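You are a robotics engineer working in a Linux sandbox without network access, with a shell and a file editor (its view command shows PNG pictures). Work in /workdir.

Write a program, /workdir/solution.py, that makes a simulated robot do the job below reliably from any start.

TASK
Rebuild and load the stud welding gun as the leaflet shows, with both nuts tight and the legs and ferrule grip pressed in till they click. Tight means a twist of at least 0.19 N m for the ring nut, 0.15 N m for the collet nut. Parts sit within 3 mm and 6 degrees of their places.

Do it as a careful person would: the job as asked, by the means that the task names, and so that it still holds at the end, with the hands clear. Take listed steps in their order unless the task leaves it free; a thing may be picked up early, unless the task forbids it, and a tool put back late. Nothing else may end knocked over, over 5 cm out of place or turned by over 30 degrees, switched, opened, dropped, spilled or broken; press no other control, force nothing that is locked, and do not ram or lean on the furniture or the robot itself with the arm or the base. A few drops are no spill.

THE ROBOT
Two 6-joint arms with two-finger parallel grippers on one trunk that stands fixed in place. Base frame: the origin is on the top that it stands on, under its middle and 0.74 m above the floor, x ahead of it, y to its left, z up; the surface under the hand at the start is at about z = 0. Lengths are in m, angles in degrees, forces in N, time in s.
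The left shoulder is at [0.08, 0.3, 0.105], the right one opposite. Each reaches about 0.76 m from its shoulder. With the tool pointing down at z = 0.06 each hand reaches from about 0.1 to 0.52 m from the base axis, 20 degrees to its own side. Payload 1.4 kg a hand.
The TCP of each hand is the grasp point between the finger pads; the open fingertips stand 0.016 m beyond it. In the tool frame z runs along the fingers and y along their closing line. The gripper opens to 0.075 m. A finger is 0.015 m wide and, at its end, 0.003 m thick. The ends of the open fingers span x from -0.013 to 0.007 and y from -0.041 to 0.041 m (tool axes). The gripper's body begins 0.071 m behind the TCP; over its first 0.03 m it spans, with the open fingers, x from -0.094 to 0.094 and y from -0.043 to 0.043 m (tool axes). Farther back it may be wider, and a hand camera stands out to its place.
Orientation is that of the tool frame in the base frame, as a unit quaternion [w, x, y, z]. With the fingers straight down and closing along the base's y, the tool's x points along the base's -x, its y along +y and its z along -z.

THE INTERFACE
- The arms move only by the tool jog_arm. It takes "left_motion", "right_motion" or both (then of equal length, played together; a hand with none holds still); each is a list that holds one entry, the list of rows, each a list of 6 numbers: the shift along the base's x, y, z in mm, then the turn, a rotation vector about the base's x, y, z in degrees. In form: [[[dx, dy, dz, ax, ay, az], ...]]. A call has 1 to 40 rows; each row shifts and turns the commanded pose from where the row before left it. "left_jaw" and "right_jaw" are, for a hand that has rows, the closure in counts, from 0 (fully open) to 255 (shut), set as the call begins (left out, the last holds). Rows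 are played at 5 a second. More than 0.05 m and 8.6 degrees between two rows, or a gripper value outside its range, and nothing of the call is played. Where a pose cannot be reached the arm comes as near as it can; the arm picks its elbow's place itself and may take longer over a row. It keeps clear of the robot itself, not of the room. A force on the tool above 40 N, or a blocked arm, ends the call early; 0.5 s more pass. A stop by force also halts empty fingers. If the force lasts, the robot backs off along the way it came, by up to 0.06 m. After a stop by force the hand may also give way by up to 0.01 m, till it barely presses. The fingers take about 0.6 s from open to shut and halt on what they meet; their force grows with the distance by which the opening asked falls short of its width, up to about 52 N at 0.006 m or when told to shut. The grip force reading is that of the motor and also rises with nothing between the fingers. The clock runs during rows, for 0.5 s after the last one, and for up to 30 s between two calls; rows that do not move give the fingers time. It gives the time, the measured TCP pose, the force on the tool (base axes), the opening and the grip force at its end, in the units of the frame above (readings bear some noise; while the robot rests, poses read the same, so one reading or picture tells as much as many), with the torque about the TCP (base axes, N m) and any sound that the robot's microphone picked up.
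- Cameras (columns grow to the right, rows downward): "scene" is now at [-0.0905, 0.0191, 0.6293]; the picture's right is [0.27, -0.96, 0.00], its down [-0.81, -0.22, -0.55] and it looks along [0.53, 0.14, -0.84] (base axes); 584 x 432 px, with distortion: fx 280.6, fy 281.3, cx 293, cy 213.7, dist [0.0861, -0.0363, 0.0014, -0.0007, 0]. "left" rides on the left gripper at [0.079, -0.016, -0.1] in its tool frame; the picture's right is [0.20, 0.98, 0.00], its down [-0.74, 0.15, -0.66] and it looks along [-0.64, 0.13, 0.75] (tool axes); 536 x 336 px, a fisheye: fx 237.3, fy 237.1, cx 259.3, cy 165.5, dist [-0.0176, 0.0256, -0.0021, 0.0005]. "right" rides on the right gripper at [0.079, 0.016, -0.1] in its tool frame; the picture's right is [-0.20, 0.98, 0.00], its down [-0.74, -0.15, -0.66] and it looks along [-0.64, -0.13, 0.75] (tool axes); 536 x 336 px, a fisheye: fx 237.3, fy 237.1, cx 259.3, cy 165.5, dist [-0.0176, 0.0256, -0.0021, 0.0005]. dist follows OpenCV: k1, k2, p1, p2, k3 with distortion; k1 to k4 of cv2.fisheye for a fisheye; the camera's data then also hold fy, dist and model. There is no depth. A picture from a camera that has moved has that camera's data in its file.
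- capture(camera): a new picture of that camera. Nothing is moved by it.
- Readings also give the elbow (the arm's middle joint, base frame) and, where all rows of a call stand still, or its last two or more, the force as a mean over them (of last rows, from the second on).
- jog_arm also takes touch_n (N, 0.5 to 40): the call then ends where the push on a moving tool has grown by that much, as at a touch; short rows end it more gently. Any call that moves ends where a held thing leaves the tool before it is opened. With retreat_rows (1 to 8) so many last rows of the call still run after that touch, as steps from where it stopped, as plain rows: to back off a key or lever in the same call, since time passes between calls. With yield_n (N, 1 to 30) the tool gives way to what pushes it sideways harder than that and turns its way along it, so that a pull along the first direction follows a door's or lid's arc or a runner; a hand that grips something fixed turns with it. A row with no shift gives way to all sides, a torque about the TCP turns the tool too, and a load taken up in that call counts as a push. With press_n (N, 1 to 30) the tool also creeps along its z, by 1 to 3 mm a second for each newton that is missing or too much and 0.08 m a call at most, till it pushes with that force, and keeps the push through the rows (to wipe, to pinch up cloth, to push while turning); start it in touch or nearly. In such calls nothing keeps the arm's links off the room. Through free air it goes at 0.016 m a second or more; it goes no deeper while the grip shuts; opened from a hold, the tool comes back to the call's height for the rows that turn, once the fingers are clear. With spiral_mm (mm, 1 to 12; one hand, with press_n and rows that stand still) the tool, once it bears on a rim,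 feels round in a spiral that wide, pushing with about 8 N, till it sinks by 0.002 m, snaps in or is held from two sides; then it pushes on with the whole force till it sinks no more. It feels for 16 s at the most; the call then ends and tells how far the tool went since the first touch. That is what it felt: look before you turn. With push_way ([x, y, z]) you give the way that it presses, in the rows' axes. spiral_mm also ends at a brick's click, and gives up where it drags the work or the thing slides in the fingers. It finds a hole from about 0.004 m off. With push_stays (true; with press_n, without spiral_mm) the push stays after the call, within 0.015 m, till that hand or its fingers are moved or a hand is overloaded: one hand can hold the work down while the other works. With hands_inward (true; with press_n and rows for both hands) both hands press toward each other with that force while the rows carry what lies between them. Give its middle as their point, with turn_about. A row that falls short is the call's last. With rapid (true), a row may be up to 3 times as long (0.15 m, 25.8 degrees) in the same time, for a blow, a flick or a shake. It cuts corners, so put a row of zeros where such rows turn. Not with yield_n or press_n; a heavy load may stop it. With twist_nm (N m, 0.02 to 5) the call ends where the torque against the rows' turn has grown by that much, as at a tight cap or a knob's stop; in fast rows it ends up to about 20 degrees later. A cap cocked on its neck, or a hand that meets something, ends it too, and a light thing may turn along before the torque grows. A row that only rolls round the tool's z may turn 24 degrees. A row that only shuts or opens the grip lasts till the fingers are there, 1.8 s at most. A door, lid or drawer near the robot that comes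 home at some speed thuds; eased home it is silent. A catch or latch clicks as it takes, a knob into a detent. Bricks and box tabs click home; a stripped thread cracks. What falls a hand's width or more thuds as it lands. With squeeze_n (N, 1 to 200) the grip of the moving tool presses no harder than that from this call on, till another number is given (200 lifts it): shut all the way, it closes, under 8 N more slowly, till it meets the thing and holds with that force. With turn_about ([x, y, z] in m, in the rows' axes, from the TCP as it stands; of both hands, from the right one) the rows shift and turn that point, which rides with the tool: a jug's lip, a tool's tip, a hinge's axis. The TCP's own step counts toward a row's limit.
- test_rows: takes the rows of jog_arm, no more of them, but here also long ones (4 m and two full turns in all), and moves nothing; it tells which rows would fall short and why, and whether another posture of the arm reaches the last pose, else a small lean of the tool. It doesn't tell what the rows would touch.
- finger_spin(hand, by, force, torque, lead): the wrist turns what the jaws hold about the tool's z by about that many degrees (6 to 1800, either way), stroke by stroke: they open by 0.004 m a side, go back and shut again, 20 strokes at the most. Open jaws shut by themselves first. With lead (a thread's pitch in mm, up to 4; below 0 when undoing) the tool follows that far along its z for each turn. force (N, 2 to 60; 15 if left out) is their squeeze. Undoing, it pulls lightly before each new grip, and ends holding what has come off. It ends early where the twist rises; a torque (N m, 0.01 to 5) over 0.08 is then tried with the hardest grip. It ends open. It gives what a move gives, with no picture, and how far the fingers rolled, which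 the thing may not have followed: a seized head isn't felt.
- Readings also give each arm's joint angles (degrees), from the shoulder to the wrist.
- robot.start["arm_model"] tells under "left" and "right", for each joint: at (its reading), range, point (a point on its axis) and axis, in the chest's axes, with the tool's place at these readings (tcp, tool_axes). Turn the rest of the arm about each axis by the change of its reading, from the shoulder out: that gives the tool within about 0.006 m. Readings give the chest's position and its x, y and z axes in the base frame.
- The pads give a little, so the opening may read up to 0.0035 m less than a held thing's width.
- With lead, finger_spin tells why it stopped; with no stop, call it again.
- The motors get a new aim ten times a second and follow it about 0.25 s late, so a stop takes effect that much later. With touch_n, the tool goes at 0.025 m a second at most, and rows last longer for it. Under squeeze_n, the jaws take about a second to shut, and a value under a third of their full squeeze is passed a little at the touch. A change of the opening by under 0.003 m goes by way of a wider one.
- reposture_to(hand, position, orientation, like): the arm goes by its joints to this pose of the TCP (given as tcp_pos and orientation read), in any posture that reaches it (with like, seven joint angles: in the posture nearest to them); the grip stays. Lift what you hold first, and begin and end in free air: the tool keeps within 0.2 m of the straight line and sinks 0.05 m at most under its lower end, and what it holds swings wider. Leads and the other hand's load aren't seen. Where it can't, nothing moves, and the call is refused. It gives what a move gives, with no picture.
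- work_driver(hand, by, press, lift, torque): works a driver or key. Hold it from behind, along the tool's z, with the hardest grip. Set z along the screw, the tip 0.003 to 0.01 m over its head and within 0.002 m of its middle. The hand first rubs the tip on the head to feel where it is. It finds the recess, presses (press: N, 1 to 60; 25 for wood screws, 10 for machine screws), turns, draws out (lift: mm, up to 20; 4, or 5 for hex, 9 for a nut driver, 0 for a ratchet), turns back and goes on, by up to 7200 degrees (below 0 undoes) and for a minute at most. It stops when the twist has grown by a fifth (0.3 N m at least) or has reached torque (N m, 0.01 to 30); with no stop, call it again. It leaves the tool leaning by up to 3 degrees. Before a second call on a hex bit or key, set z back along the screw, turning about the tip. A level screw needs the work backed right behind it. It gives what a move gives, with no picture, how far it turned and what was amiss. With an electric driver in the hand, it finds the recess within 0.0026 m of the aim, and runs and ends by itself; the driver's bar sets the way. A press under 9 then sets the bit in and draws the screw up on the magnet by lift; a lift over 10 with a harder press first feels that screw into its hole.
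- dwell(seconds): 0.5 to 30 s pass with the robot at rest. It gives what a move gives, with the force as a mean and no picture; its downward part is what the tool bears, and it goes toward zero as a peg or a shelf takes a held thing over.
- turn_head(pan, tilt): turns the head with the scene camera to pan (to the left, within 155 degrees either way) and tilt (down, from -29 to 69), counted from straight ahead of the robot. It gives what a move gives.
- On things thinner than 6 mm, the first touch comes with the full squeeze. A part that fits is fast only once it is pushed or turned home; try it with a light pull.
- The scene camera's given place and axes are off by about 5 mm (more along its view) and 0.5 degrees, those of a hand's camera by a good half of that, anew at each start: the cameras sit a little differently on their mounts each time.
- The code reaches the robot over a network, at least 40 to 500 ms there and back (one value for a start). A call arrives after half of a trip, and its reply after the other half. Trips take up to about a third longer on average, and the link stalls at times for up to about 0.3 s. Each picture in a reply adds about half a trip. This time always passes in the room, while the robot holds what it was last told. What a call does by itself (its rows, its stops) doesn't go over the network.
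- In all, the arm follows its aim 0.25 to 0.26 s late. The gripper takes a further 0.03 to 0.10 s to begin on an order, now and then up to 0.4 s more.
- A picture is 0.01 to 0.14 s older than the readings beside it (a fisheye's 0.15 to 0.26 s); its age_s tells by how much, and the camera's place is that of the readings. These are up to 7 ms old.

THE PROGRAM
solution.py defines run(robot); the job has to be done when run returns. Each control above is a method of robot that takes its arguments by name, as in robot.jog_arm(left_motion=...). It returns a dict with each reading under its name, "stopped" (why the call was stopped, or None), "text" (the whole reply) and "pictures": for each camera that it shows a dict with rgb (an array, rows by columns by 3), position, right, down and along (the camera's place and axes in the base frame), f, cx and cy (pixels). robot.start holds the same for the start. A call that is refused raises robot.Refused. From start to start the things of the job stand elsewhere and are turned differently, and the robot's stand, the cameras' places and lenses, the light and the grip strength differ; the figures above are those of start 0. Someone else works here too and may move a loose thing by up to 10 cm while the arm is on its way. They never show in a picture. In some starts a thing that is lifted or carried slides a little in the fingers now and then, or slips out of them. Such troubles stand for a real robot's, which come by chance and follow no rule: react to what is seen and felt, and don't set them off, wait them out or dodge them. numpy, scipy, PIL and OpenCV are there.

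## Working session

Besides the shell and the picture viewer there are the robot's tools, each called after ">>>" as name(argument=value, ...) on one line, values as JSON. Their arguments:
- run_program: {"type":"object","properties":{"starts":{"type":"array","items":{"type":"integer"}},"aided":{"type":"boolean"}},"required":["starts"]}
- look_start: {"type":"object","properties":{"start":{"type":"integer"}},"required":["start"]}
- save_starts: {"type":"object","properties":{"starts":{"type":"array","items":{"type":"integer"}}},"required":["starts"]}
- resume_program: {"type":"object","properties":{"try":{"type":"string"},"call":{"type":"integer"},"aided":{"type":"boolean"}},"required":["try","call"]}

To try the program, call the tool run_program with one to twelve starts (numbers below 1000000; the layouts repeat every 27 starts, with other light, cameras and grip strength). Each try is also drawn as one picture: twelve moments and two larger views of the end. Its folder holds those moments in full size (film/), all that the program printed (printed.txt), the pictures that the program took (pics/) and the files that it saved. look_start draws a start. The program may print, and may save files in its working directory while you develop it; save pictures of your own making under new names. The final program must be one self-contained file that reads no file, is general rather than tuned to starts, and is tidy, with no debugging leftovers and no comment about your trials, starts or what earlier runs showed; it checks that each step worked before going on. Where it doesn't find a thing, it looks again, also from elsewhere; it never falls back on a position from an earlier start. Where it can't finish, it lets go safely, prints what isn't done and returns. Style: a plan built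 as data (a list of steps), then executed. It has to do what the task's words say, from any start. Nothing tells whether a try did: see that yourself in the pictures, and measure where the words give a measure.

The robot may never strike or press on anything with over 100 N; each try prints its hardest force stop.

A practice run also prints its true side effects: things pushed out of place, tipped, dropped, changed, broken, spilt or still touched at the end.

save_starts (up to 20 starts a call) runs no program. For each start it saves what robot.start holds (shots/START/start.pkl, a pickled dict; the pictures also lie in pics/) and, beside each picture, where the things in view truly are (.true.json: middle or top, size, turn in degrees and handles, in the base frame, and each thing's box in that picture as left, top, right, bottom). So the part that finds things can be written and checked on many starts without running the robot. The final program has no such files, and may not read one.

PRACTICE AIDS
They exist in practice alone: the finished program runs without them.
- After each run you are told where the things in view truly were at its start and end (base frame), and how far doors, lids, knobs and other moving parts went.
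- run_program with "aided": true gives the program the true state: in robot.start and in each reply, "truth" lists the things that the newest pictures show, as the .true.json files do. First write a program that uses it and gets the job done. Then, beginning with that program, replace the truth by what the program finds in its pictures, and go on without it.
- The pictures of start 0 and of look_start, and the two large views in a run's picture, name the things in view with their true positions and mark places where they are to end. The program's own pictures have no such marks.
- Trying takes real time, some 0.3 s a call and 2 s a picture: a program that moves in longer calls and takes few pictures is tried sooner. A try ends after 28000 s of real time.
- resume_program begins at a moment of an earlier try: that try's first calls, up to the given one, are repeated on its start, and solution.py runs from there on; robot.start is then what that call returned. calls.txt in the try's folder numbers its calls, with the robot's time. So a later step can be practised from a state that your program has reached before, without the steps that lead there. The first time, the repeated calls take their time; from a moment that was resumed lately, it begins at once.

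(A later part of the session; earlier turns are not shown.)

>>> run_program(starts=[342,343,344,345,346,347,348,349,350,351,352,353], aided=true)

```text
start 342: the program ran to its end; ended at 994 s after 537 calls; force stops 0; side effects: none; picture: runs/049_start342/film.png
truly, at the start (base frame, m): plunge spring middle [0.265, 0.478, 0.011], turned 43.0 degrees; gun piston middle [0.185, 0.209, 0.029], turned 174.0 degrees; dust bellows middle [0.358, 0.265, 0.011], turned -19.0 degrees; stud collet middle [0.21, -0.094, 0.019], turned -148.0 degrees; long weld stud middle [0.38, -0.145, 0.029], turned -90.0 degrees; foot plate middle [0.504, -0.112, 0.006], turned -171.0 degrees; ceramic ferrule middle [0.322, -0.294, 0.008], turned 94.0 degrees; ring nut middle [0.465, 0.163, 0.008], turned 64.0 degrees; collet nut middle [0.364, 0.387, 0.008], turned 168.0 degrees; gun leg middle [0.38, -0.195, 0.063], turned -90.0 degrees; gun leg middle [0.38, -0.245, 0.063], turned -90.0 degrees; ferrule grip middle [0.216, 0.08, 0.01], turned -75.0 degrees; leaflet middle [0.625, 0.375, 0.133], turned -86.0 degrees
truly, at the end (base frame, m): gun piston middle [0.33, 0.1, 0.141], turned 88.0 degrees; dust bellows middle [0.33, 0.1, 0.142], turned -19.0 degrees; stud collet middle [0.33, 0.1, 0.173], turned -78.0 degrees; long weld stud middle [0.33, 0.1, 0.198], turned -10.0 degrees; foot plate middle [0.329, 0.1, 0.2], turned -90.0 degrees; ceramic ferrule middle [0.33, 0.1, 0.214], turned 154.0 degrees; ring nut middle [0.33, 0.1, 0.123], turned 145.0 degrees; collet nut middle [0.33, 0.1, 0.166], turned 97.0 degrees; gun leg middle [0.33, 0.146, 0.149], turned -50.0 degrees; gun leg middle [0.33, 0.054, 0.149], turned -70.0 degrees; ferrule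 grip middle [0.329, 0.1, 0.205], turned -15.0 degrees
 |survey t0 c15 |spring t48
  !! c18 i8 has moved @ fetch [264 539  11] t0 true (263,559 z0-22 t0 y45)
  !! c23 i9 has moved @ fetch [264 557  11] t0 true (263,559 z0-22 t0 y45) SLID [-2  0  0  0 -8  0] d=113.6 |piston t122 d=111.1 |nut t164 d=118.7 |nut t214 1081 0.91 |bellows t351 d=131.5 seat [-2.1  0.6  0.3 -0.3  0.6] |collet t393 d=153.5 |nut t441 d=160.3 |nut t486 1094 no 0.11 1099 0.50 |stud t633 d=172.7 |leg t674 d=89.4c |leg t730 d=89.7c |plate t779
  !! c427 i122 there is no room to put down @ fetch [ 502 -109   44] t0 true (497,-108 z39-51 t1 y-171)
  !! c429 i122 there is no room to put down @ fetch [ 502 -108   43] t0 true (497,-108 z38-50 t1 y-171) d=194.7 |grip t892 d=194.6c |ferrule t935 d=208.2
The gun is rebuilt and loaded.
real 891 s cpu 120 s

start 343: the program ran to its end; ended at 1542 s after 771 calls; force stops 0; side effects: none; picture: runs/049_start343/film.png
truly, at the start (base frame, m): plunge spring middle [0.449, 0.043, 0.011], turned -155.0 degrees; gun piston middle [0.426, 0.259, 0.029], turned -36.0 degrees; dust bellows middle [0.161, 0.218, 0.011], turned -176.0 degrees; stud collet middle [0.295, -0.255, 0.019], turned 4.0 degrees; long weld stud middle [0.38, -0.145, 0.029], turned -90.0 degrees; foot plate middle [0.183, -0.092, 0.006], turned 61.0 degrees; ceramic ferrule middle [0.24, -0.313, 0.008], turned 31.0 degrees; ring nut middle [0.285, 0.269, 0.008], turned -57.0 degrees; collet nut middle [0.333, 0.4, 0.008], turned 55.0 degrees; gun leg middle [0.38, -0.195, 0.063], turned -90.0 degrees; gun leg middle [0.38, -0.245, 0.063], turned -90.0 degrees; ferrule grip middle [0.283, -0.083, 0.01], turned -143.0 degrees; leaflet middle [0.609, 0.332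, 0.133], turned -99.0 degrees
truly, at the end (base frame, m): gun piston middle [0.33, 0.1, 0.141], turned -90.0 degrees; dust bellows middle [0.33, 0.1, 0.142], turned 145.0 degrees; stud collet middle [0.33, 0.1, 0.173], turned 73.0 degrees; long weld stud middle [0.38, -0.145, 0.029], turned -90.0 degrees; foot plate middle [0.183, -0.092, 0.006], turned 61.0 degrees; ceramic ferrule middle [0.24, -0.313, 0.008], turned 31.0 degrees; ring nut middle [0.33, 0.1, 0.123], turned -88.0 degrees; collet nut middle [0.317, 0.273, 0.008], turned 127.0 degrees; gun leg middle [0.38, -0.195, 0.063], turned -90.0 degrees; gun leg middle [0.38, -0.245, 0.063], turned -90.0 degrees; ferrule grip middle [0.283, -0.083, 0.01], turned -143.0 degrees
 |survey t0 c29 |spring t85 d=114.1 |piston t130 d=111.3 |nut t173 d=118.8 |nut t226 1079 0.84 |bellows t345 SLID [-1  0  1  0 -8  0] 170:171/161 159:159/156 d=131.7 |collet t440 d=153.0 |nut t486 [! 240 stopped in row 14 (left hand): the held thing left the tool thud]
  !! c240 i79 the left arm was stopped @ travel [424 142 224] t10 true (469,164 z-5-31 t90 y3)
  !! c261 i85 the left arm was stopped @ glide [474 165  13] t88 true (469,164 z-5-31 t90 y3)
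  !! c268 i86 has moved @ fetch [474 162  13] t91 true (469,164 z-5-31 t90 y3) 179:189/168/166 d=165.7 seat [0.2 0.6 7.2 0.5 0.6]
  !! c341 i107 is not in its seat @ do [336  99 177] t1 true (330,100 z170-186 t180 y114)/169/169 170:169/168/169 170:169
  !! c402 i122 does not go in @ run [335 101 210] t0 true (329,101 z202-219 t178 y113) SLID [ 8 -2 10  4 18 -7] SLID [ -4   0 -16   0   5  -1] 192:191 179:182/182/182 179:182/182/181 179:182
  !! c466 i138 does not go in @ run [336  98 212] t0 true (332,97 z202-231 t156 y39) SLID [ 8  0 -2  0  2  2]/168/168 d=165.9 seat [ 0.6  0.6  7.2 -0.9  0.6]
  !! c546 i161 is not in its seat @ do [334  95 177] t1 true (331,99 z170-186 t180 y0)/169/169 170:170/168/169 170:170
  !! c609 i176 does not go in @ run [337  93 209] t1 true (333,98 z200-219 t176 y-1) 170:170/170/169 170:170/170/170 170:170
  !! c693 i198 does not go in @ run [335  96 212] t0 true (330,100 z202-222 t173 y83) SLID [-2  0 -4  0 -4  0] 170:170/170/170 170:170/169/168
  !! c761 i216 does not go in @ run [336  95 210] t0 true (331,100 z203-219 t179 y17)
Not done: fitting the collet nut, tightening the collet nut, fitting the long weld stud, fitting the first gun leg, fitting the second gun leg, fitting the foot plate, fitting the ferrule grip, fitting the ceramic ferrule.
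real 1342 s cpu 221 s

start 344: the program ran to its end; ended at 1027 s after 545 calls; force stops 0; side effects: none; picture: runs/049_start344/film.png
truly, at the start (base frame, m): plunge spring middle [0.452, 0.144, 0.011], turned 9.0 degrees; gun piston middle [0.151, 0.248, 0.029], turned 91.0 degrees; dust bellows middle [0.131, 0.432, 0.011], turned -179.0 degrees; stud collet middle [0.152, -0.125, 0.019], turned -96.0 degrees; long weld stud middle [0.38, -0.145, 0.029], turned -90.0 degrees; foot plate middle [0.31, -0.377, 0.006], turned 21.0 degrees; ceramic ferrule middle [0.421, -0.017, 0.008], turned 158.0 degrees; ring nut middle [0.232, 0.397, 0.008], turned -35.0 degrees; collet nut middle [0.34, 0.329, 0.008], turned 177.0 degrees; gun leg middle [0.38, -0.195, 0.063], turned -90.0 degrees; gun leg middle [0.38, -0.245, 0.063], turned -90.0 degrees; ferrule grip middle [0.185, -0.27, 0.01], turned -177.0 degrees; leaflet middle [0.505, 0.396, 0.133], turned -99.0 degrees
truly, at the end (base frame, m): gun piston middle [0.33, 0.1, 0.141], turned 0.0 degrees; dust bellows middle [0.33, 0.1, 0.142], turned 162.0 degrees; stud collet middle [0.33, 0.1, 0.173], turned -38.0 degrees; long weld stud middle [0.33, 0.1, 0.198], turned -10.0 degrees; foot plate middle [0.33, 0.1, 0.2], turned 90.0 degrees; ceramic ferrule middle [0.33, 0.1, 0.214], turned 130.0 degrees; ring nut middle [0.33, 0.1, 0.123], turned -115.0 degrees; collet nut middle [0.33, 0.1, 0.166], turned 107.0 degrees; gun leg middle [0.33, 0.146, 0.149], turned -51.0 degrees; gun leg middle [0.33, 0.054, 0.149], turned -60.0 degrees; ferrule grip middle [0.33, 0.1, 0.205], turned -107.0 degrees; leaflet middle [0.511, 0.401, 0.133], turned -98.0 degrees
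 |survey t0 c15 |spring t46 SLID [  4  -1  -3  -1 -14  -2] SLID [ -2   0  -1   0 -13   1] d=111.3 |piston t118 d=110.2 |nut t171 d=120.6 |nut t221 91 no 0.12 405 no 0.06 1080 0.64 |bellows t352 159:158 d=130.8 |collet t402 d=153.8 |nut t450 d=160.6 |nut t494 1097 0.43 |stud t647 192:192/191/191 192:191/182 d=172.5 |leg t740 114:113 d=88.7c |leg t801 d=89.4c |plate t851 d=194.0 |grip t903 d=193.8c |ferrule t969 d=207.5
The gun is rebuilt and loaded.
real 932 s cpu 129 s

start 345: the program ran to its end; ended at 1078 s after 609 calls; force stops 0; side effects: none; picture: runs/049_start345/film.png
truly, at the start (base frame, m): plunge spring middle [0.231, -0.118, 0.011], turned -104.0 degrees; gun piston middle [0.139, 0.098, 0.029], turned 101.0 degrees; dust bellows middle [0.114, 0.169, 0.011], turned -106.0 degrees; stud collet middle [0.477, -0.272, 0.019], turned 139.0 degrees; long weld stud middle [0.442, -0.117, 0.029], turned -45.0 degrees; foot plate middle [0.304, -0.277, 0.006], turned 157.0 degrees; ceramic ferrule middle [0.341, 0.065, 0.008], turned -24.0 degrees; ring nut middle [0.208, 0.245, 0.008], turned 174.0 degrees; collet nut middle [0.076, 0.035, 0.008], turned 146.0 degrees; gun leg middle [0.477, -0.152, 0.063], turned -45.0 degrees; gun leg middle [0.513, -0.187, 0.063], turned -45.0 degrees; ferrule grip middle [0.207, -0.171, 0.01], turned 74.0 degrees; leaflet middle [0.265, 0.417, 0.133], turned -42.0 degrees
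truly, at the end (base frame, m): dust bellows middle [0.233, 0.021, 0.142], turned 180.0 degrees; foot plate middle [0.234, 0.021, 0.2], turned -45.0 degrees; ceramic ferrule middle [0.234, 0.021, 0.214], turned -128.0 degrees; ring nut middle [0.233, 0.021, 0.123], turned 129.0 degrees; collet nut middle [0.233, 0.021, 0.166], turned -169.0 degrees; gun leg middle [0.201, 0.054, 0.149], turned 29.0 degrees; gun leg middle [0.266, -0.011, 0.149], turned 45.0 degrees; ferrule grip middle [0.234, 0.021, 0.205], turned 71.0 degrees; leaflet middle [0.265, 0.417, 0.133], turned -42.0 degrees
 |survey t0 c15 |spring t49 d=115.1 |piston t88 d=109.7 |nut t128 d=119.3 |nut t194 1081 0.47 |bellows t325 170:170/170/170 170:171/169/159 d=132.7 |collet t435 d=153.5 |nut t474 d=161.0 |nut t522 1095 0.54 |stud t666 d=172.0 |leg t707 114:116/115/115 114:116/115/115 114:116
  !! c457 i132 does not go in @ run [200  47 184] t0 true (202,54 z124-242 t1 y29) (513,-187 z4-122 t0 y-45) 114:115 d=90.0c |leg t845 d=89.6c |plate t897 d=194.7 |grip t958 205:205 d=194.4c |ferrule t1023 214.5:214 d=206.9
The gun is rebuilt and loaded.
real 991 s cpu 146 s

start 346: the program ran to its end; ended at 884 s after 508 calls; force stops 0; side effects: none; picture: runs/049_start346/film.png
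truly, at the start (base frame, m): plunge spring middle [0.201, 0.368, 0.011], turned -153.0 degrees; gun piston middle [0.344, 0.344, 0.029], turned 136.0 degrees; dust bellows middle [0.21, 0.175, 0.011], turned -54.0 degrees; stud collet middle [0.317, -0.297, 0.019], turned 67.0 degrees; long weld stud middle [0.38, -0.145, 0.029], turned -90.0 degrees; foot plate middle [0.125, 0.015, 0.006], turned -56.0 degrees; ceramic ferrule middle [0.199, -0.002, 0.008], turned -106.0 degrees; ring nut middle [0.486, -0.035, 0.008], turned -156.0 degrees; collet nut middle [0.283, 0.301, 0.008], turned 121.0 degrees; gun leg middle [0.38, -0.195, 0.063], turned -90.0 degrees; gun leg middle [0.38, -0.245, 0.063], turned -90.0 degrees; ferrule grip middle [0.256, -0.078, 0.01], turned -75.0 degrees; leaflet middle [0.643, 0.436, 0.133], turned -93.0 degrees
truly, at the end (base frame, m): gun piston middle [0.33, 0.1, 0.141], turned 89.0 degrees; dust bellows middle [0.33, 0.1, 0.142], turned -16.0 degrees; stud collet middle [0.33, 0.1, 0.173], turned 58.0 degrees; foot plate middle [0.329, 0.1, 0.2], turned -90.0 degrees; ceramic ferrule middle [0.329, 0.1, 0.214], turned -136.0 degrees; ring nut middle [0.33, 0.1, 0.123], turned -146.0 degrees; collet nut middle [0.33, 0.1, 0.166], turned 174.0 degrees; gun leg middle [0.33, 0.146, 0.149], turned -40.0 degrees; gun leg middle [0.33, 0.054, 0.149], turned -50.0 degrees; ferrule grip middle [0.329, 0.1, 0.205], turned -63.0 degrees
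 |survey t0 c15 |spring t46 d=112.6 |piston t86 125:124 d=110.6 |nut t123 d=118.9 |nut t169 1083 0.66 |bellows t288 d=130.7 |collet t334 d=153.6 |nut t373
  !! c204 i64 has moved @ fetch [317 271   8] t0 true (327,263 z0-16 t0 y134) 179:180/179/170 d=161.0 |nut t450 1089 0.44 |stud t578 d=172.1 |leg t621 d=88.6c |leg t676 d=88.6c |plate t721 d=193.7 |grip t770 205:205/195 d=194.6c |ferrule t825 214.5:214 d=207.8
The gun is rebuilt and loaded.
real 850 s cpu 117 s

start 347: the program ran to its end; ended at 950 s after 520 calls; force stops 0; side effects: none; picture: runs/049_start347/film.png
truly, at the start (base frame, m): plunge spring middle [0.216, 0.12, 0.011], turned -43.0 degrees; gun piston middle [0.402, 0.468, 0.029], turned 138.0 degrees; dust bellows middle [0.263, 0.338, 0.011], turned 4.0 degrees; stud collet middle [0.292, 0.217, 0.019], turned 167.0 degrees; long weld stud middle [0.38, -0.145, 0.029], turned -90.0 degrees; foot plate middle [0.148, -0.116, 0.006], turned 113.0 degrees; ceramic ferrule middle [0.426, 0.005, 0.008], turned -157.0 degrees; ring nut middle [0.201, 0.361, 0.008], turned 81.0 degrees; collet nut middle [0.432, 0.286, 0.008], turned -43.0 degrees; gun leg middle [0.38, -0.195, 0.063], turned -90.0 degrees; gun leg middle [0.38, -0.245, 0.063], turned -90.0 degrees; ferrule grip middle [0.431, 0.141, 0.01], turned -84.0 degrees; leaflet middle [0.597, 0.431, 0.133], turned -91.0 degrees
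truly, at the end (base frame, m): gun piston middle [0.33, 0.1, 0.141], turned 90.0 degrees; dust bellows middle [0.33, 0.1, 0.142], turned -54.0 degrees; stud collet middle [0.33, 0.1, 0.173], turned 167.0 degrees; long weld stud middle [0.33, 0.1, 0.198], turned -80.0 degrees; foot plate middle [0.33, 0.1, 0.2], turned 90.0 degrees; ceramic ferrule middle [0.33, 0.1, 0.214], turned 154.0 degrees; ring nut middle [0.33, 0.1, 0.123], turned 142.0 degrees; collet nut middle [0.33, 0.1, 0.166], turned -49.0 degrees; gun leg middle [0.33, 0.146, 0.149], turned -50.0 degrees; gun leg middle [0.33, 0.054, 0.149], turned -60.0 degrees; ferrule grip middle [0.33, 0.1, 0.205], turned -5.0 degrees
 |survey t0 c15 |spring t48 d=112.8 |piston t95 d=111.0 |nut t135 d=118.8 |nut t184 1084 0.59 |bellows t305 d=130.7 |collet t356 d=154.4 |nut t396 179:180/179/168 d=160.6 |nut t469 1089 0.37 |stud t612 192:191/180 d=172.6 |leg t671 d=88.8c |leg t727 d=89.3c |plate t776 d=194.5 |grip t832 205:206/197 d=195.0c |ferrule t896 d=208.6
The gun is rebuilt and loaded.
real 880 s cpu 114 s

start 348: the program ran to its end; ended at 1100 s after 520 calls; force stops 0; side effects: none; picture: runs/049_start348/film.png
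truly, at the start (base frame, m): plunge spring middle [0.163, 0.465, 0.011], turned -82.0 degrees; gun piston middle [0.101, 0.092, 0.029], turned -24.0 degrees; dust bellows middle [0.299, 0.228, 0.011], turned 101.0 degrees; stud collet middle [0.196, 0.084, 0.019], turned -172.0 degrees; long weld stud middle [0.33, -0.145, 0.029], turned -90.0 degrees; foot plate middle [0.306, -0.033, 0.006], turned 33.0 degrees; ceramic ferrule middle [0.333, -0.319, 0.008], turned 156.0 degrees; ring nut middle [0.211, 0.305, 0.008], turned -150.0 degrees; collet nut middle [0.43, 0.133, 0.008], turned -179.0 degrees; gun leg middle [0.33, -0.195, 0.063], turned -90.0 degrees; gun leg middle [0.33, -0.245, 0.063], turned -90.0 degrees; ferrule grip middle [0.225, -0.158, 0.01], turned -114.0 degrees; leaflet middle [0.56, 0.383, 0.133], turned -95.0 degrees
truly, at the end (base frame, m): gun piston middle [0.28, 0.1, 0.141], turned -1.0 degrees; dust bellows middle [0.28, 0.1, 0.142], turned 91.0 degrees; stud collet middle [0.28, 0.1, 0.173], turned 132.0 degrees; foot plate middle [0.28, 0.1, 0.2], turned 90.0 degrees; ceramic ferrule middle [0.28, 0.1, 0.214], turned -85.0 degrees; ring nut middle [0.28, 0.1, 0.123], turned -91.0 degrees; collet nut middle [0.28, 0.1, 0.166], turned -170.0 degrees; gun leg middle [0.28, 0.146, 0.149], turned -49.0 degrees; gun leg middle [0.28, 0.054, 0.149], turned -30.0 degrees; ferrule grip middle [0.28, 0.1, 0.205], turned -23.0 degrees; leaflet middle [0.56, 0.383, 0.133], turned -95.0 degrees
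 |survey t0 c27 |spring t87 d=115.0 |piston t143 125:126/116 d=111.6 |nut t207 d=118.2 |nut t268 1080 0.86 |bellows t407/161 d=130.6 |collet t477 d=153.7 |nut t523 170:170 d=160.5 |nut t582 1095 no 0.08 1103 0.49 |stud t748 d=172.4 |leg t803 d=89.0c |leg t868 d=90.4c |plate t922 d=193.9 |grip t978 d=194.7c |ferrule t1033 214.5:214 d=207.0
The gun is rebuilt and loaded.
real 921 s cpu 121 s

start 349: the program ran to its end; ended at 1096 s after 522 calls; force stops 0; side effects: none; picture: runs/049_start349/film.png
truly, at the start (base frame, m): plunge spring middle [0.178, 0.034, 0.011], turned -83.0 degrees; gun piston middle [0.331, 0.173, 0.029], turned 167.0 degrees; dust bellows middle [0.339, 0.432, 0.011], turned -79.0 degrees; stud collet middle [0.42, -0.212, 0.019], turned 170.0 degrees; long weld stud middle [0.33, -0.195, 0.029], turned -90.0 degrees; foot plate middle [0.185, -0.226, 0.006], turned -39.0 degrees; ceramic ferrule middle [0.004, -0.188, 0.008], turned -159.0 degrees; ring nut middle [0.393, 0.088, 0.008], turned 114.0 degrees; collet nut middle [0.279, 0.237, 0.008], turned 22.0 degrees; gun leg middle [0.33, -0.245, 0.063], turned -90.0 degrees; gun leg middle [0.33, -0.295, 0.063], turned -90.0 degrees; ferrule grip middle [0.403, -0.016, 0.01], turned 1.0 degrees; leaflet middle [0.483, 0.388, 0.133], turned -91.0 degrees
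truly, at the end (base frame, m): gun piston middle [0.28, 0.05, 0.141], turned 179.0 degrees; dust bellows middle [0.28, 0.05, 0.142], turned -98.0 degrees; stud collet middle [0.28, 0.05, 0.173], turned -161.0 degrees; foot plate middle [0.28, 0.05, 0.2], turned 90.0 degrees; ceramic ferrule middle [0.28, 0.051, 0.214], turned 159.0 degrees; ring nut middle [0.28, 0.05, 0.123], turned -176.0 degrees; collet nut middle [0.28, 0.05, 0.166], turned -20.0 degrees; gun leg middle [0.28, 0.096, 0.149], turned -50.0 degrees; gun leg middle [0.28, 0.004, 0.149], turned -20.0 degrees; ferrule grip middle [0.28, 0.05, 0.205], turned -60.0 degrees; leaflet middle [0.483, 0.388, 0.133], turned -91.0 degrees
 |survey t0 c15 |spring t58
  !! c18 i8 has moved @ fetch [98  3 11] t0 true (100,3 z0-22 t0 y-76) d=115.6 |piston t125
  !! c52 i17 has moved @ fetch [328 174  29] t0 true (331,173 z0-58 t0 y167) 125:125 d=113.0 |nut t183 d=119.3 |nut t243 1079 0.44 |bellows t384 d=130.4 |collet t440 d=153.6 |nut t491 d=160.7 |nut t543 1099 0.58 |stud t700 d=172.3 |leg t749 114:113 d=88.7c |leg t814 114:114 d=89.0c |plate t869 d=194.1 |grip t925 d=195.1c |ferrule t980 d=207.6
The gun is rebuilt and loaded.
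real 937 s cpu 128 s

start 350: the program ran to its end; ended at 1040 s after 520 calls; force stops 0; side effects: none; picture: runs/049_start350/film.png
truly, at the start (base frame, m): plunge spring middle [0.181, 0.065, 0.011], turned 152.0 degrees; gun piston middle [0.238, 0.173, 0.029], turned 44.0 degrees; dust bellows middle [0.416, -0.004, 0.011], turned -46.0 degrees; stud collet middle [0.385, -0.286, 0.019], turned -150.0 degrees; long weld stud middle [0.33, -0.195, 0.029], turned -90.0 degrees; foot plate middle [0.229, -0.136, 0.006], turned -169.0 degrees; ceramic ferrule middle [0.434, -0.281, 0.008], turned -108.0 degrees; ring nut middle [0.398, 0.24, 0.008], turned 140.0 degrees; collet nut middle [0.131, 0.108, 0.008], turned -40.0 degrees; gun leg middle [0.33, -0.245, 0.063], turned -90.0 degrees; gun leg middle [0.33, -0.295, 0.063], turned -90.0 degrees; ferrule grip middle [0.142, -0.016, 0.01], turned -170.0 degrees; leaflet middle [0.584, 0.326, 0.133], turned -97.0 degrees
truly, at the end (base frame, m): gun piston middle [0.28, 0.05, 0.141], turned -2.0 degrees; dust bellows middle [0.28, 0.05, 0.142], turned -108.0 degrees; stud collet middle [0.28, 0.05, 0.173], turned -142.0 degrees; foot plate middle [0.28, 0.05, 0.2], turned -90.0 degrees; ceramic ferrule middle [0.28, 0.05, 0.214], turned -69.0 degrees; ring nut middle [0.28, 0.05, 0.123], turned 140.0 degrees; collet nut middle [0.28, 0.05, 0.166], turned -99.0 degrees; gun leg middle [0.28, 0.096, 0.149], turned -121.0 degrees; gun leg middle [0.28, 0.004, 0.149], turned -20.0 degrees; ferrule grip middle [0.28, 0.05, 0.205], turned 106.0 degrees; leaflet middle [0.584, 0.326, 0.133], turned -97.0 degrees
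 |survey t0 c15 |spring t56 d=113.2 |piston t109 d=110.7 |nut t152 d=118.7 |nut t202 1075 0.75 |bellows t341 d=131.5 |collet t397 d=153.9 |nut t445 170:171 d=161.1 |nut t501 1078 0.56 |stud t648 d=172.4 |leg t692 114:115/115/105 d=89.3c |leg t783 114:116/115/105 d=89.8c |plate t869 d=194.3 |grip t923 205:205/196 d=194.8c |ferrule t984 d=207.0
The gun is rebuilt and loaded.
real 938 s cpu 125 s

start 351: the program ran to its end; ended at 944 s after 469 calls; force stops 0; side effects: none; picture: runs/049_start351/film.png
truly, at the start (base frame, m): plunge spring middle [0.274, 0.303, 0.011], turned -62.0 degrees; gun piston middle [0.202, 0.465, 0.029], turned -114.0 degrees; dust bellows middle [0.445, 0.298, 0.011], turned -103.0 degrees; stud collet middle [0.171, 0.168, 0.019], turned 14.0 degrees; long weld stud middle [0.33, -0.095, 0.029], turned -90.0 degrees; foot plate middle [0.358, 0.032, 0.006], turned 22.0 degrees; ceramic ferrule middle [0.177, -0.135, 0.008], turned -148.0 degrees; ring nut middle [0.316, 0.484, 0.008], turned -40.0 degrees; collet nut middle [0.417, 0.228, 0.008], turned -96.0 degrees; gun leg middle [0.33, -0.145, 0.063], turned -90.0 degrees; gun leg middle [0.33, -0.195, 0.063], turned -90.0 degrees; ferrule grip middle [0.41, -0.078, 0.01], turned -79.0 degrees; leaflet middle [0.587, 0.433, 0.133], turned -87.0 degrees
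truly, at the end (base frame, m): gun piston middle [0.28, 0.15, 0.141], turned 179.0 degrees; dust bellows middle [0.28, 0.15, 0.142], turned -173.0 degrees; stud collet middle [0.28, 0.15, 0.173], turned 64.0 degrees; long weld stud middle [0.28, 0.15, 0.198], turned -82.0 degrees; foot plate middle [0.28, 0.15, 0.2], turned -90.0 degrees; ceramic ferrule middle [0.28, 0.15, 0.214], turned -100.0 degrees; ring nut middle [0.28, 0.15, 0.123], turned -74.0 degrees; collet nut middle [0.28, 0.15, 0.166], turned -78.0 degrees; gun leg middle [0.28, 0.196, 0.149], turned -50.0 degrees; gun leg middle [0.28, 0.104, 0.149], turned -70.0 degrees; ferrule grip middle [0.279, 0.15, 0.205], turned -98.0 degrees; leaflet middle [0.587, 0.433, 0.133], turned -87.0 degrees
 |survey t0 c15 |spring t51 d=112.8 |piston t100 d=110.1 |nut t154
  !! c71 i26 has moved @ fetch [307 576   8] t0 true (310,574 z0-16 t0 y-41) d=119.0 |nut t214 1085 0.64 |bellows t337 d=130.9 |collet t388 d=153.5 |nut t433 d=161.0 |nut t479 1083 0.47 |stud t617 d=172.5 |leg t662 d=88.7c |leg t716 d=89.1c |plate t767 d=194.5 |grip t827 d=194.6c |ferrule t884 d=208.5
The gun is rebuilt and loaded.
real 843 s cpu 113 s

start 352: the program ran to its end; ended at 1022 s after 528 calls; force stops 0; side effects: none; picture: runs/049_start352/film.png
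truly, at the start (base frame, m): plunge spring middle [0.352, 0.196, 0.011], turned -159.0 degrees; gun piston middle [0.43, 0.287, 0.029], turned -28.0 degrees; dust bellows middle [0.241, 0.336, 0.011], turned 68.0 degrees; stud collet middle [0.418, 0.124, 0.019], turned 62.0 degrees; long weld stud middle [0.38, -0.245, 0.029], turned -90.0 degrees; foot plate middle [0.155, -0.067, 0.006], turned -107.0 degrees; ceramic ferrule middle [0.522, -0.233, 0.008], turned 116.0 degrees; ring nut middle [0.158, 0.154, 0.008], turned 108.0 degrees; collet nut middle [0.224, 0.183, 0.008], turned -36.0 degrees; gun leg middle [0.38, -0.295, 0.063], turned -90.0 degrees; gun leg middle [0.38, -0.345, 0.063], turned -90.0 degrees; ferrule grip middle [0.293, -0.1, 0.01], turned -161.0 degrees; leaflet middle [0.606, 0.314, 0.133], turned -76.0 degrees
truly, at the end (base frame, m): dust bellows middle [0.33, 0.0, 0.142], turned 85.0 degrees; stud collet middle [0.33, 0.0, 0.173], turned 88.0 degrees; foot plate middle [0.33, 0.0, 0.2], turned -90.0 degrees; ceramic ferrule middle [0.329, 0.0, 0.214], turned -170.0 degrees; ring nut middle [0.33, 0.0, 0.123], turned 98.0 degrees; collet nut middle [0.33, 0.0, 0.166], turned -46.0 degrees; gun leg middle [0.33, 0.046, 0.149], turned -39.0 degrees; gun leg middle [0.33, -0.046, 0.149], turned -41.0 degrees; ferrule grip middle [0.33, 0.0, 0.205], turned 148.0 degrees; leaflet middle [0.606, 0.314, 0.133], turned -76.0 degrees
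 |survey t0 c15 |spring t51 d=115.4 |piston t94 d=110.8 |nut t136 d=118.9 |nut t194 1082 0.47 |bellows t337 d=131.3 |collet t385 d=153.1 |nut t427 d=160.4 |nut t486 1083 0.38 |stud t626 d=172.7 |leg t666 114:115/115/103 d=91.1c |leg t746 d=89.6c |plate t800 d=193.9 |grip t851 205:206/196 d=195.0c |ferrule t912 214.5:214/208 d=208.8
The gun is rebuilt and loaded.
real 928 s cpu 123 s

start 353: the program ran to its end; ended at 972 s after 545 calls; force stops 0; side effects: none; picture: runs/049_start353/film.png
truly, at the start (base frame, m): plunge spring middle [0.215, 0.133, 0.011], turned 40.0 degrees; gun piston middle [0.524, 0.086, 0.029], turned -78.0 degrees; dust bellows middle [0.237, -0.08, 0.011], turned 41.0 degrees; stud collet middle [0.336, 0.087, 0.019], turned 54.0 degrees; long weld stud middle [0.38, -0.245, 0.029], turned -90.0 degrees; foot plate middle [0.286, -0.2, 0.006], turned 107.0 degrees; ceramic ferrule middle [0.424, -0.169, 0.008], turned 51.0 degrees; ring nut middle [0.249, 0.261, 0.008], turned -166.0 degrees; collet nut middle [0.148, 0.232, 0.008], turned 2.0 degrees; gun leg middle [0.38, -0.295, 0.063], turned -90.0 degrees; gun leg middle [0.38, -0.345, 0.063], turned -90.0 degrees; ferrule grip middle [0.357, -0.455, 0.01], turned 87.0 degrees; leaflet middle [0.478, 0.379, 0.133], turned -102.0 degrees
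truly, at the end (base frame, m): dust bellows middle [0.33, 0.0, 0.142], turned 90.0 degrees; stud collet middle [0.33, 0.0, 0.173], turned 134.0 degrees; foot plate middle [0.33, 0.001, 0.2], turned 90.0 degrees; ceramic ferrule middle [0.33, 0.0, 0.214], turned 64.0 degrees; ring nut middle [0.33, 0.0, 0.123], turned 144.0 degrees; collet nut middle [0.33, 0.001, 0.166], turned -59.0 degrees; gun leg middle [0.33, 0.046, 0.149], turned -40.0 degrees; gun leg middle [0.33, -0.046, 0.149], turned -40.0 degrees; ferrule grip middle [0.33, 0.001, 0.205], turned 141.0 degrees; leaflet middle [0.478, 0.379, 0.133], turned -102.0 degrees
 |survey t0 c15 |spring t50 SLID [ -2   0  -1   0 -10   0] d=114.1 |piston t102 d=110.7 |nut t145 d=119.1 |nut t191 1083 0.47 |bellows t335 d=130.8 |collet t380 d=153.5 |nut t426 179:179/178/161 d=160.2 |nut t517 1086 0.42 |stud t659 192:192 d=172.5 |leg t704 114:115 d=89.9c |leg t755 d=89.8c |plate t804 d=194.1 |grip t861 205:205 d=194.8c |ferrule t909 214.5:214/206 d=209.5
The gun is rebuilt and loaded.
real 923 s cpu 125 s
```

```bash
cd /workdir && cat src/world.py src/grasps.py
```

```text
from space import *

# ---------------------------------------------------------------- the bench and what stands on it


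@dataclass
class Kind:
    """A kind of part. On the table its edges and tint usually add up to clarity.

    It is held across width, with the fingertips at one of tips over its foot."""
    shape: list
    tint: Tint
    clarity: float
    height: float
    width: float
    tips: tuple
    squeeze: float = 45
    period: float = 0

    @property
    def faintest(self):
        """The least that edges and tint add up to, as in the shade of a hand."""
        return 0.8 * self.clarity - 0.46


KINDS = {
    "plunge spring": Kind(SPRING, BLUE, 1.4, 22, 17.3, (12, 15.5), 25),
    "gun piston": Kind(PISTON, SILVER, 1.0, 58, 17.6, (36,), period=90),
    "ring nut": Kind(RING_NUT, BLACK, 1.35, 16, 47, (3,)),
    "dust bellows": Kind(BELLOWS, ORANGE, 1.5, 21, 29.5, (5,), 25),
    "stud collet": Kind(COLLET, ORANGE, 1.6, 38, 11.4, (21,), 35),
    "collet nut": Kind(COLLET_NUT, SILVER, 1.3, 16, 26, (3,)),
    "long weld stud": Kind(STUD, SILVER, 1.0, 50, 7.2, (26,)),
    "first gun leg": Kind(LEG, SILVER, 1.0, 118, 9.6, (36, 62, 84)),
    "second gun leg": Kind(LEG, SILVER, 1.0, 118, 9.6, (36, 62, 84)),
    "foot plate": Kind(FOOT_PLATE, BLUE, 1.5, 11, 39.3, (1.8,), period=180),
    "ferrule grip": Kind(GRIP, YELLOW, 1.4, 20, 30, (13,)),
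    "ceramic ferrule": Kind(FERRULE, CREAM, 1.05, 16, 16.6, (7.5,), 20),
}
IN_RACK = {"long weld stud": (0, 0, 4), "first gun leg": (0, -50, 4), "second gun leg": (0, -100, 4)}


class Part(Body):
    def __init__(self, belief, name):
        self.kind = KINDS[name]
        super().__init__(belief, name, self.kind.shape)
        self.seat, self.missed, self.fallen = None, [], False

    @property
    def loose(self):
        return self.found and self.parent is None

    @property
    def lying(self):
        return lean(self.pose) > 45

    @property
    def tint(self):
        """Grey parts show their tint only against the table."""
        return self.kind.tint if self.parent is None or norm(self.kind.tint.hue) > 0.3 else None

    def seat_at(self, T, gun):
        self.seat = T
        self.put(T, FIXED, gun)

    def unsettle(self, mm, degrees):
        """Allows for its lying elsewhere on the table."""
        self.loosen(upright(mm, degrees * bool(self.kind.period or self.lying)), pose(self.middle, self.pose[:3, :3].T))

    def feet(self, T):
        """The points of the part that are lowest at T, toward each of four sides."""
        points = edge_points(self.shape, inv(T)[:3, 3], 1.5)[0]
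        return points[(apply(T, points) @ [(0.1, -0.1, 0, 0), (0, 0, 0.1, -0.1), (1, 1, 1, 1)]).argmin(0)]

    def ground(self):
        """Takes in that those feet of a fallen part that are next to the table rest on it."""
        for foot in sorted(self.feet(self.pose), key=lambda foot: apply(self.pose, foot)[2]):
            gap, up = apply(self.pose, foot)[2] - 0.3, self.pose[2, :3]
            if gap < 3:
                self.belief.fuse(None, self, np.array([[*up, *np.cross(foot, up) * RAD]]) / 0.4, np.array([-gap / 0.4]))

    def strayed(self, T):
        change = untwist(inv(T) @ self.pose)
        return norm(change[:3]) > 14 or norm(change[3:]) > 14

    def lose(self):
        """Keeps only where the part was last known to be."""
        self.put(self.pose, FIXED)
        self.found, self.seat = False, None

    def dismiss(self):
        """Gives up the sighting of a loose part, and trusts another one there less."""
        if self.loose:
            self.missed.append(self.position)
            self.lose()

    def sway(self):
        """Allows for the play that a fitted part has."""
        self.put(self.seat, [0.7, 0.7, 0.3, 0.8, 0.8, 1], self.parent)


class World:
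    def __init__(self, robot):
        self.belief = Belief()
        self.rig = Rig(robot, self.belief)
        self.arms = self.rig.arms
        pictures = {name: Picture(data) for name, data in robot.start["pictures"].items()}
        self.head = Frame(self.belief, pictures["scene"].given, FIXED)
        self.cameras = {"scene": Frame(self.belief, np.eye(4), [4, 4, 6, 0.45, 0.45, 0.45], self.head)}
        for side, arm in self.arms.items():
            mount = inv(read_pose(robot.start, side)) @ pictures[side].given
            self.cameras[side] = Frame(self.belief, mount, [2, 2, 3.5, 0.3, 0.3, 0.3], arm.wrist)
        self.gun, self.rack, self.leaflet, self.wall = (
            Body(self.belief, *entry) for entry in
            (("gun body", GUN), ("rack", RACK), ("leaflet", LEAFLET), ("wall", BACK_WALL)))
        self.parts = {name: Part(self.belief, name) for name in KINDS}
        own = [Body(self.belief, "mast", MAST, np.eye(4))]
        own[0].berth, self.leaflet.berth = 9, -5
        own += [Body(self.belief, "arm foot", ARM_FOOT, pose(SHOULDER[side] * [1, 1, 0])) for side in SIDES]
        self.fixtures = [self.gun, self.rack, self.leaflet, self.wall, *own]
        self.bodies = [*self.fixtures, *self.parts.values()]
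        self.setbacks, self.tried = 0, []
        self.table_colours, self.chance = {}, np.ones(len(WORK_AREA))
        self.first_views = {name: View(self, name, picture) for name, picture in pictures.items()}
        for side in SIDES:
            self.first_views[side].measure_fingers()

    def other(self, arm):
        return self.arms[SIDES[arm.side == "left"]]

    def look(self, camera):
        """Takes a picture and finds the camera's true place from the fixtures that it shows."""
        picture = self.rig.picture(camera)
        if camera == "scene" and norm(rotvec(inv(self.head.pose) @ picture.given)) > 1:
            self.head.put(picture.given, [1, 1, 1, 0.3, 0.3, 0.3])
        view = View(self, camera, picture)
        if camera in SIDES:
            view.measure_fingers()
        for fixture in sorted((self.gun, self.rack), key=lambda body: norm(body.position - view.camera.position)):
            view.measure(fixture)
        return view
from world import *

# ---------------------------------------------------------------- choosing how to hold a part


def holding(tip, yaw, pitch):
    """The tool's pose in the frame of a part whose foot lies tip below the fingertips."""
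    R = pointing(yaw, pitch)
    on_axis = R @ (1 + 2.5 * np.clip(pitch / 22, -1, 1), 0, 15.6 - max(pitch - 30, 0) * 0.12)
    lowest = min((R @ (x, 0, 15.6))[2] for x in (-4.5, 7.5))
    return pose((-on_axis[0], -on_axis[1], tip - lowest), R)


def shallow(tool, kind):
    """Draws a grasp back till the fingertips clear the table that the part lies on."""
    deepest = apply(tool, [(-4.5, 0, 15.6), (7.5, 0, 15.6)])[:, 0].max()
    return shifted(tool, (min(kind.width / 2 - 0.7 - deepest, 0), 0, 0))


def grasps_of(part):
    """The poses of the tool in a part's frame that may hold it, and what each costs."""
    kind = part.kind
    if part.lying:
        found = [(shallow(holding(tip + more, 0, pitch) @ flip, kind), more + abs(80 - pitch) / kind.width)
                 for tip in kind.tips for more in (0, 3) for pitch in range(45, 136, 9)
                 for flip in (np.eye(4), pose((3, 0, 0), rot_z(180)))]
    else:
        yaws = {0: [0], 90: np.arange(0, 90, 15), 180: np.arange(-30, 31, 10)}[kind.period]
        found = [(holding(tip, yaw, pitch), 4 * i + (yaw / 25) ** 2 * (kind.period == 180))
                 for i, tip in enumerate(kind.tips) for yaw in yaws for pitch in range(-15, 61, 5)]
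    return tuple(np.array(column) for column in zip(*found))


def spins(kind, T, step):
    """The poses that are the same as T for a part of this kind."""
    return np.array([T @ pose(R=rot_z(a)) for a in np.arange(0, 360, kind.period or step)])


def posture_costs(space, tools, rise=0, draw=0, spare=2.5):
    """What it costs to have the hand on the way to each tool pose, from rise above and draw behind it."""
    side, shares = space.arm.side, np.linspace(0, 1, 5 if rise else 1)
    ways = tools.reshape(-1, 1, 4, 4).repeat(len(shares), 1)
    across, along = ways[:, 0, :3, 1], ways[:, 0, :3, 2]
    ways[..., :3, 3] += shares[:, None] * (rise * UP - draw * along)[:, None]
    q = space.arm.wrist.joints_for(ways)
    ahead = np.cross(across, UP)
    pitch = np.arctan2((along * ahead).sum(1), -along[:, 2]) / RAD
    outward = unit((ways[:, 0, :3, 3] - SHOULDER[side]) * [1, 1, 0])
    yaw = np.arccos((unit(ahead) * outward).sum(1).clip(-1, 1)) / RAD
    stretch = np.nan_to_num(-q[..., 2].min(1) - 35).clip(0)
    off_axis = np.linalg.norm((ways @ inv(TOOL))[..., :2, 3] - SHOULDER[side][:2], axis=2).min(1)
    room = np.minimum(joint_room(side, q).min(1), (off_axis - 45) / 5)
    costs = (((pitch - 10) / 20) ** 2 + (yaw / 45) ** 2 + (across[:, 2] / 0.15) ** 2 + (stretch / 8) ** 2
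             + ((9 - room).clip(0) / 2.2) ** 2)
    costs[(room < max(spare, 0.7)) | (stretch > 34 - 2 * spare) | (costs > 65 - 8 * spare)] = np.inf
    reached = np.flatnonzero(np.isfinite(costs))
    for start in range(0, len(reached), 60):
        i = reached[start:start + 60]
        gaps = space.gaps(q[i].reshape(-1, 6)).reshape(len(i), len(shares), -1)
        fine, rest = (gaps[..., 0] - 3 * shares).min(1), gaps[..., 1:-1].min((1, 2))
        clear = (fine > 0.6 * spare - 1) & (rest > 3 * spare - 2.5) & (gaps[..., -1].min(1) > 0.4 * spare - 1)
        narrowness = 40 / (fine + 2).clip(1) + 8 * (2.5 - fine).clip(0) + 140 / (rest + 5).clip(1)
        costs[i] += np.where(clear, narrowness, np.inf)
    return costs.reshape(tools.shape[:-2])


def screened(world, arm, tools, target):
    """For each pose of the tool whether a fixture stands between its camera and the target."""
    eyes = tools[..., :3, :3] @ world.cameras[arm.side].local[:3, 3] + tools[..., :3, 3]
    screens = [(body.shape, shifted(body.pose, -target)) for body in world.fixtures if body.found]
    return hidden(eyes.reshape(-1, 3) - target, screens).reshape(eyes.shape[:-1])


@dataclass
class Place:
    """A pose of a part in a frame (None is the table); the hand comes from rise above and draw behind."""
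    frame: Body
    local: np.ndarray
    rise: float = 8
    draw: float = 42

    @property
    def pose(self):
        return self.local if self.frame is None else self.frame.pose @ self.local

    def way_out(self, tool):
        return self.rise * UP - self.draw * tool[:3, 2]


def present_place(part):
    """Where a part is; from the rack or the gun it has to be drawn straight up."""
    if part.parent is None:
        return Place(None, part.pose)
    return Place(None, part.pose, max(part.kind.height - part.kind.tips[0] + 25, 45), 0)


def hold_costs(world, part, arm, place, grasps, opening, spare=2.5, rolls=(0,)):
    """For each grasp the cost of holding the part at the place, and the best of its equal poses there.

    The fingers may tip the part by rolls. Poses cost more that have been tried in vain or give no view of it."""
    space = Space(world, arm, part.kind.width + opening, ignore=[part], alone=True)
    poses = spins(part.kind, place.pose, 10 if len(rolls) == 1 else 5)
    held = (part.kind.tips[-1] + part.kind.height) / 2 * UP
    poses = np.concatenate([poses @ turned(np.eye(4), (roll, 0, 0), held) for roll in rolls])
    tools = poses[:, None] @ grasps
    costs = posture_costs(space, tools, place.rise, place.draw, spare)
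    if place.frame is None:
        costs += 25 * screened(world, arm, tools, apply(place.pose, part.middle))
    for tried in [tool for user, tool in world.tried if user is arm]:
        costs += 12 * np.exp(-(((tools - tried) / [0.5, 0.5, 0.5, 35]) ** 2).sum((-1, -2)))
    return costs.min(0), poses[costs.argmin(0)]


def free_spots(world, part):
    """A few places on the table, clear of all other things, to stand the part, or to lay it if it has fallen."""
    grid = np.array([(x, y, 0.0) for x in range(140, 441, 30) for y in range(-300, 301, 30)])
    gaps = np.min([body.distance(grid + 5 * UP) for body in world.bodies if body.found and body is not part], 0)
    worth = np.minimum(gaps - part.radius, 80) - np.linalg.norm(grid - (240, 0, 0), axis=1) / 8
    worth[gaps < part.radius + 25] = -np.inf
    spots = []
    while len(spots) < 4 and np.isfinite(worth.max()):
        spots.append(grid[worth.argmax()])
        worth[np.linalg.norm(grid - spots[-1], axis=1) < 110] = -np.inf
    yaws = range(0, 180, 45) if part.kind.period == 180 else [0]
    standing = [pose(spot, rot_z(yaw)) for spot in spots for yaw in yaws if part.name not in IN_RACK]
    laid = [pose(spot + part.high[0] * UP, rot_z(yaw) @ rot_y(90)) @ pose(-part.middle)
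            for spot in spots[:2] for yaw in range(0, 360, 45) if part.fallen and part.kind.period != 180]
    return [Place(None, T) for T in standing + laid]


@dataclass
class Move:
    """One carry of a part: the arm, how wide it opens, the tool's pose at both ends, and the place reached."""
    cost: float
    arm: Arm
    width: float
    tool: np.ndarray
    end: np.ndarray
    place: Place


def next_move(world, part, seat):
    """The first move of the best route to the seat: straight there, or by way of a free spot."""
    grasps, base = grasps_of(part)

    def options(place, *terms):
        return {arm: hold_costs(world, part, arm, place, grasps, *terms) for arm in world.arms.values()}

    def carry(here, there, place):
        moves = []
        for arm, (costs, poses) in here.items():
            total = costs + there[arm][0] + base
            i = int(total.argmin())
            moves.append(Move(total[i], arm, part.kind.width + opening, poses[i] @ grasps[i],
                              there[arm][1][i] @ grasps[i], place))
        return min(moves, key=lambda move: move.cost)

    routes, stops = [], []
    for spare, opening, roll, surcharge in (2.5, 12, 0, 0), (1, 8, 5, 16), (0, 6, 10, 22):
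        rolls = range(-roll, roll + 1, 5) if part.loose else (0,)
        start, end = options(present_place(part), opening, spare, rolls), options(seat, 7, max(spare, 1.5))
        moves = [carry(start, end, seat)]
        if moves[0].cost > 36 and not stops:
            stops = [(stop, options(stop, 12, 2.5)) for stop in free_spots(world, part)]
        for stop, midway in stops:
            moves.append(carry(start, midway, stop))
            moves[-1].cost += carry(midway, end, seat).cost + 14
        routes += [(move.cost + surcharge, move) for move in moves]
        cost, best = min(routes, key=lambda route: route[0])
        if cost < 55:
            break
    if not np.isfinite(cost):
        raise Trouble(f"no arm can bring the {part.name} to its place")
    return best
```

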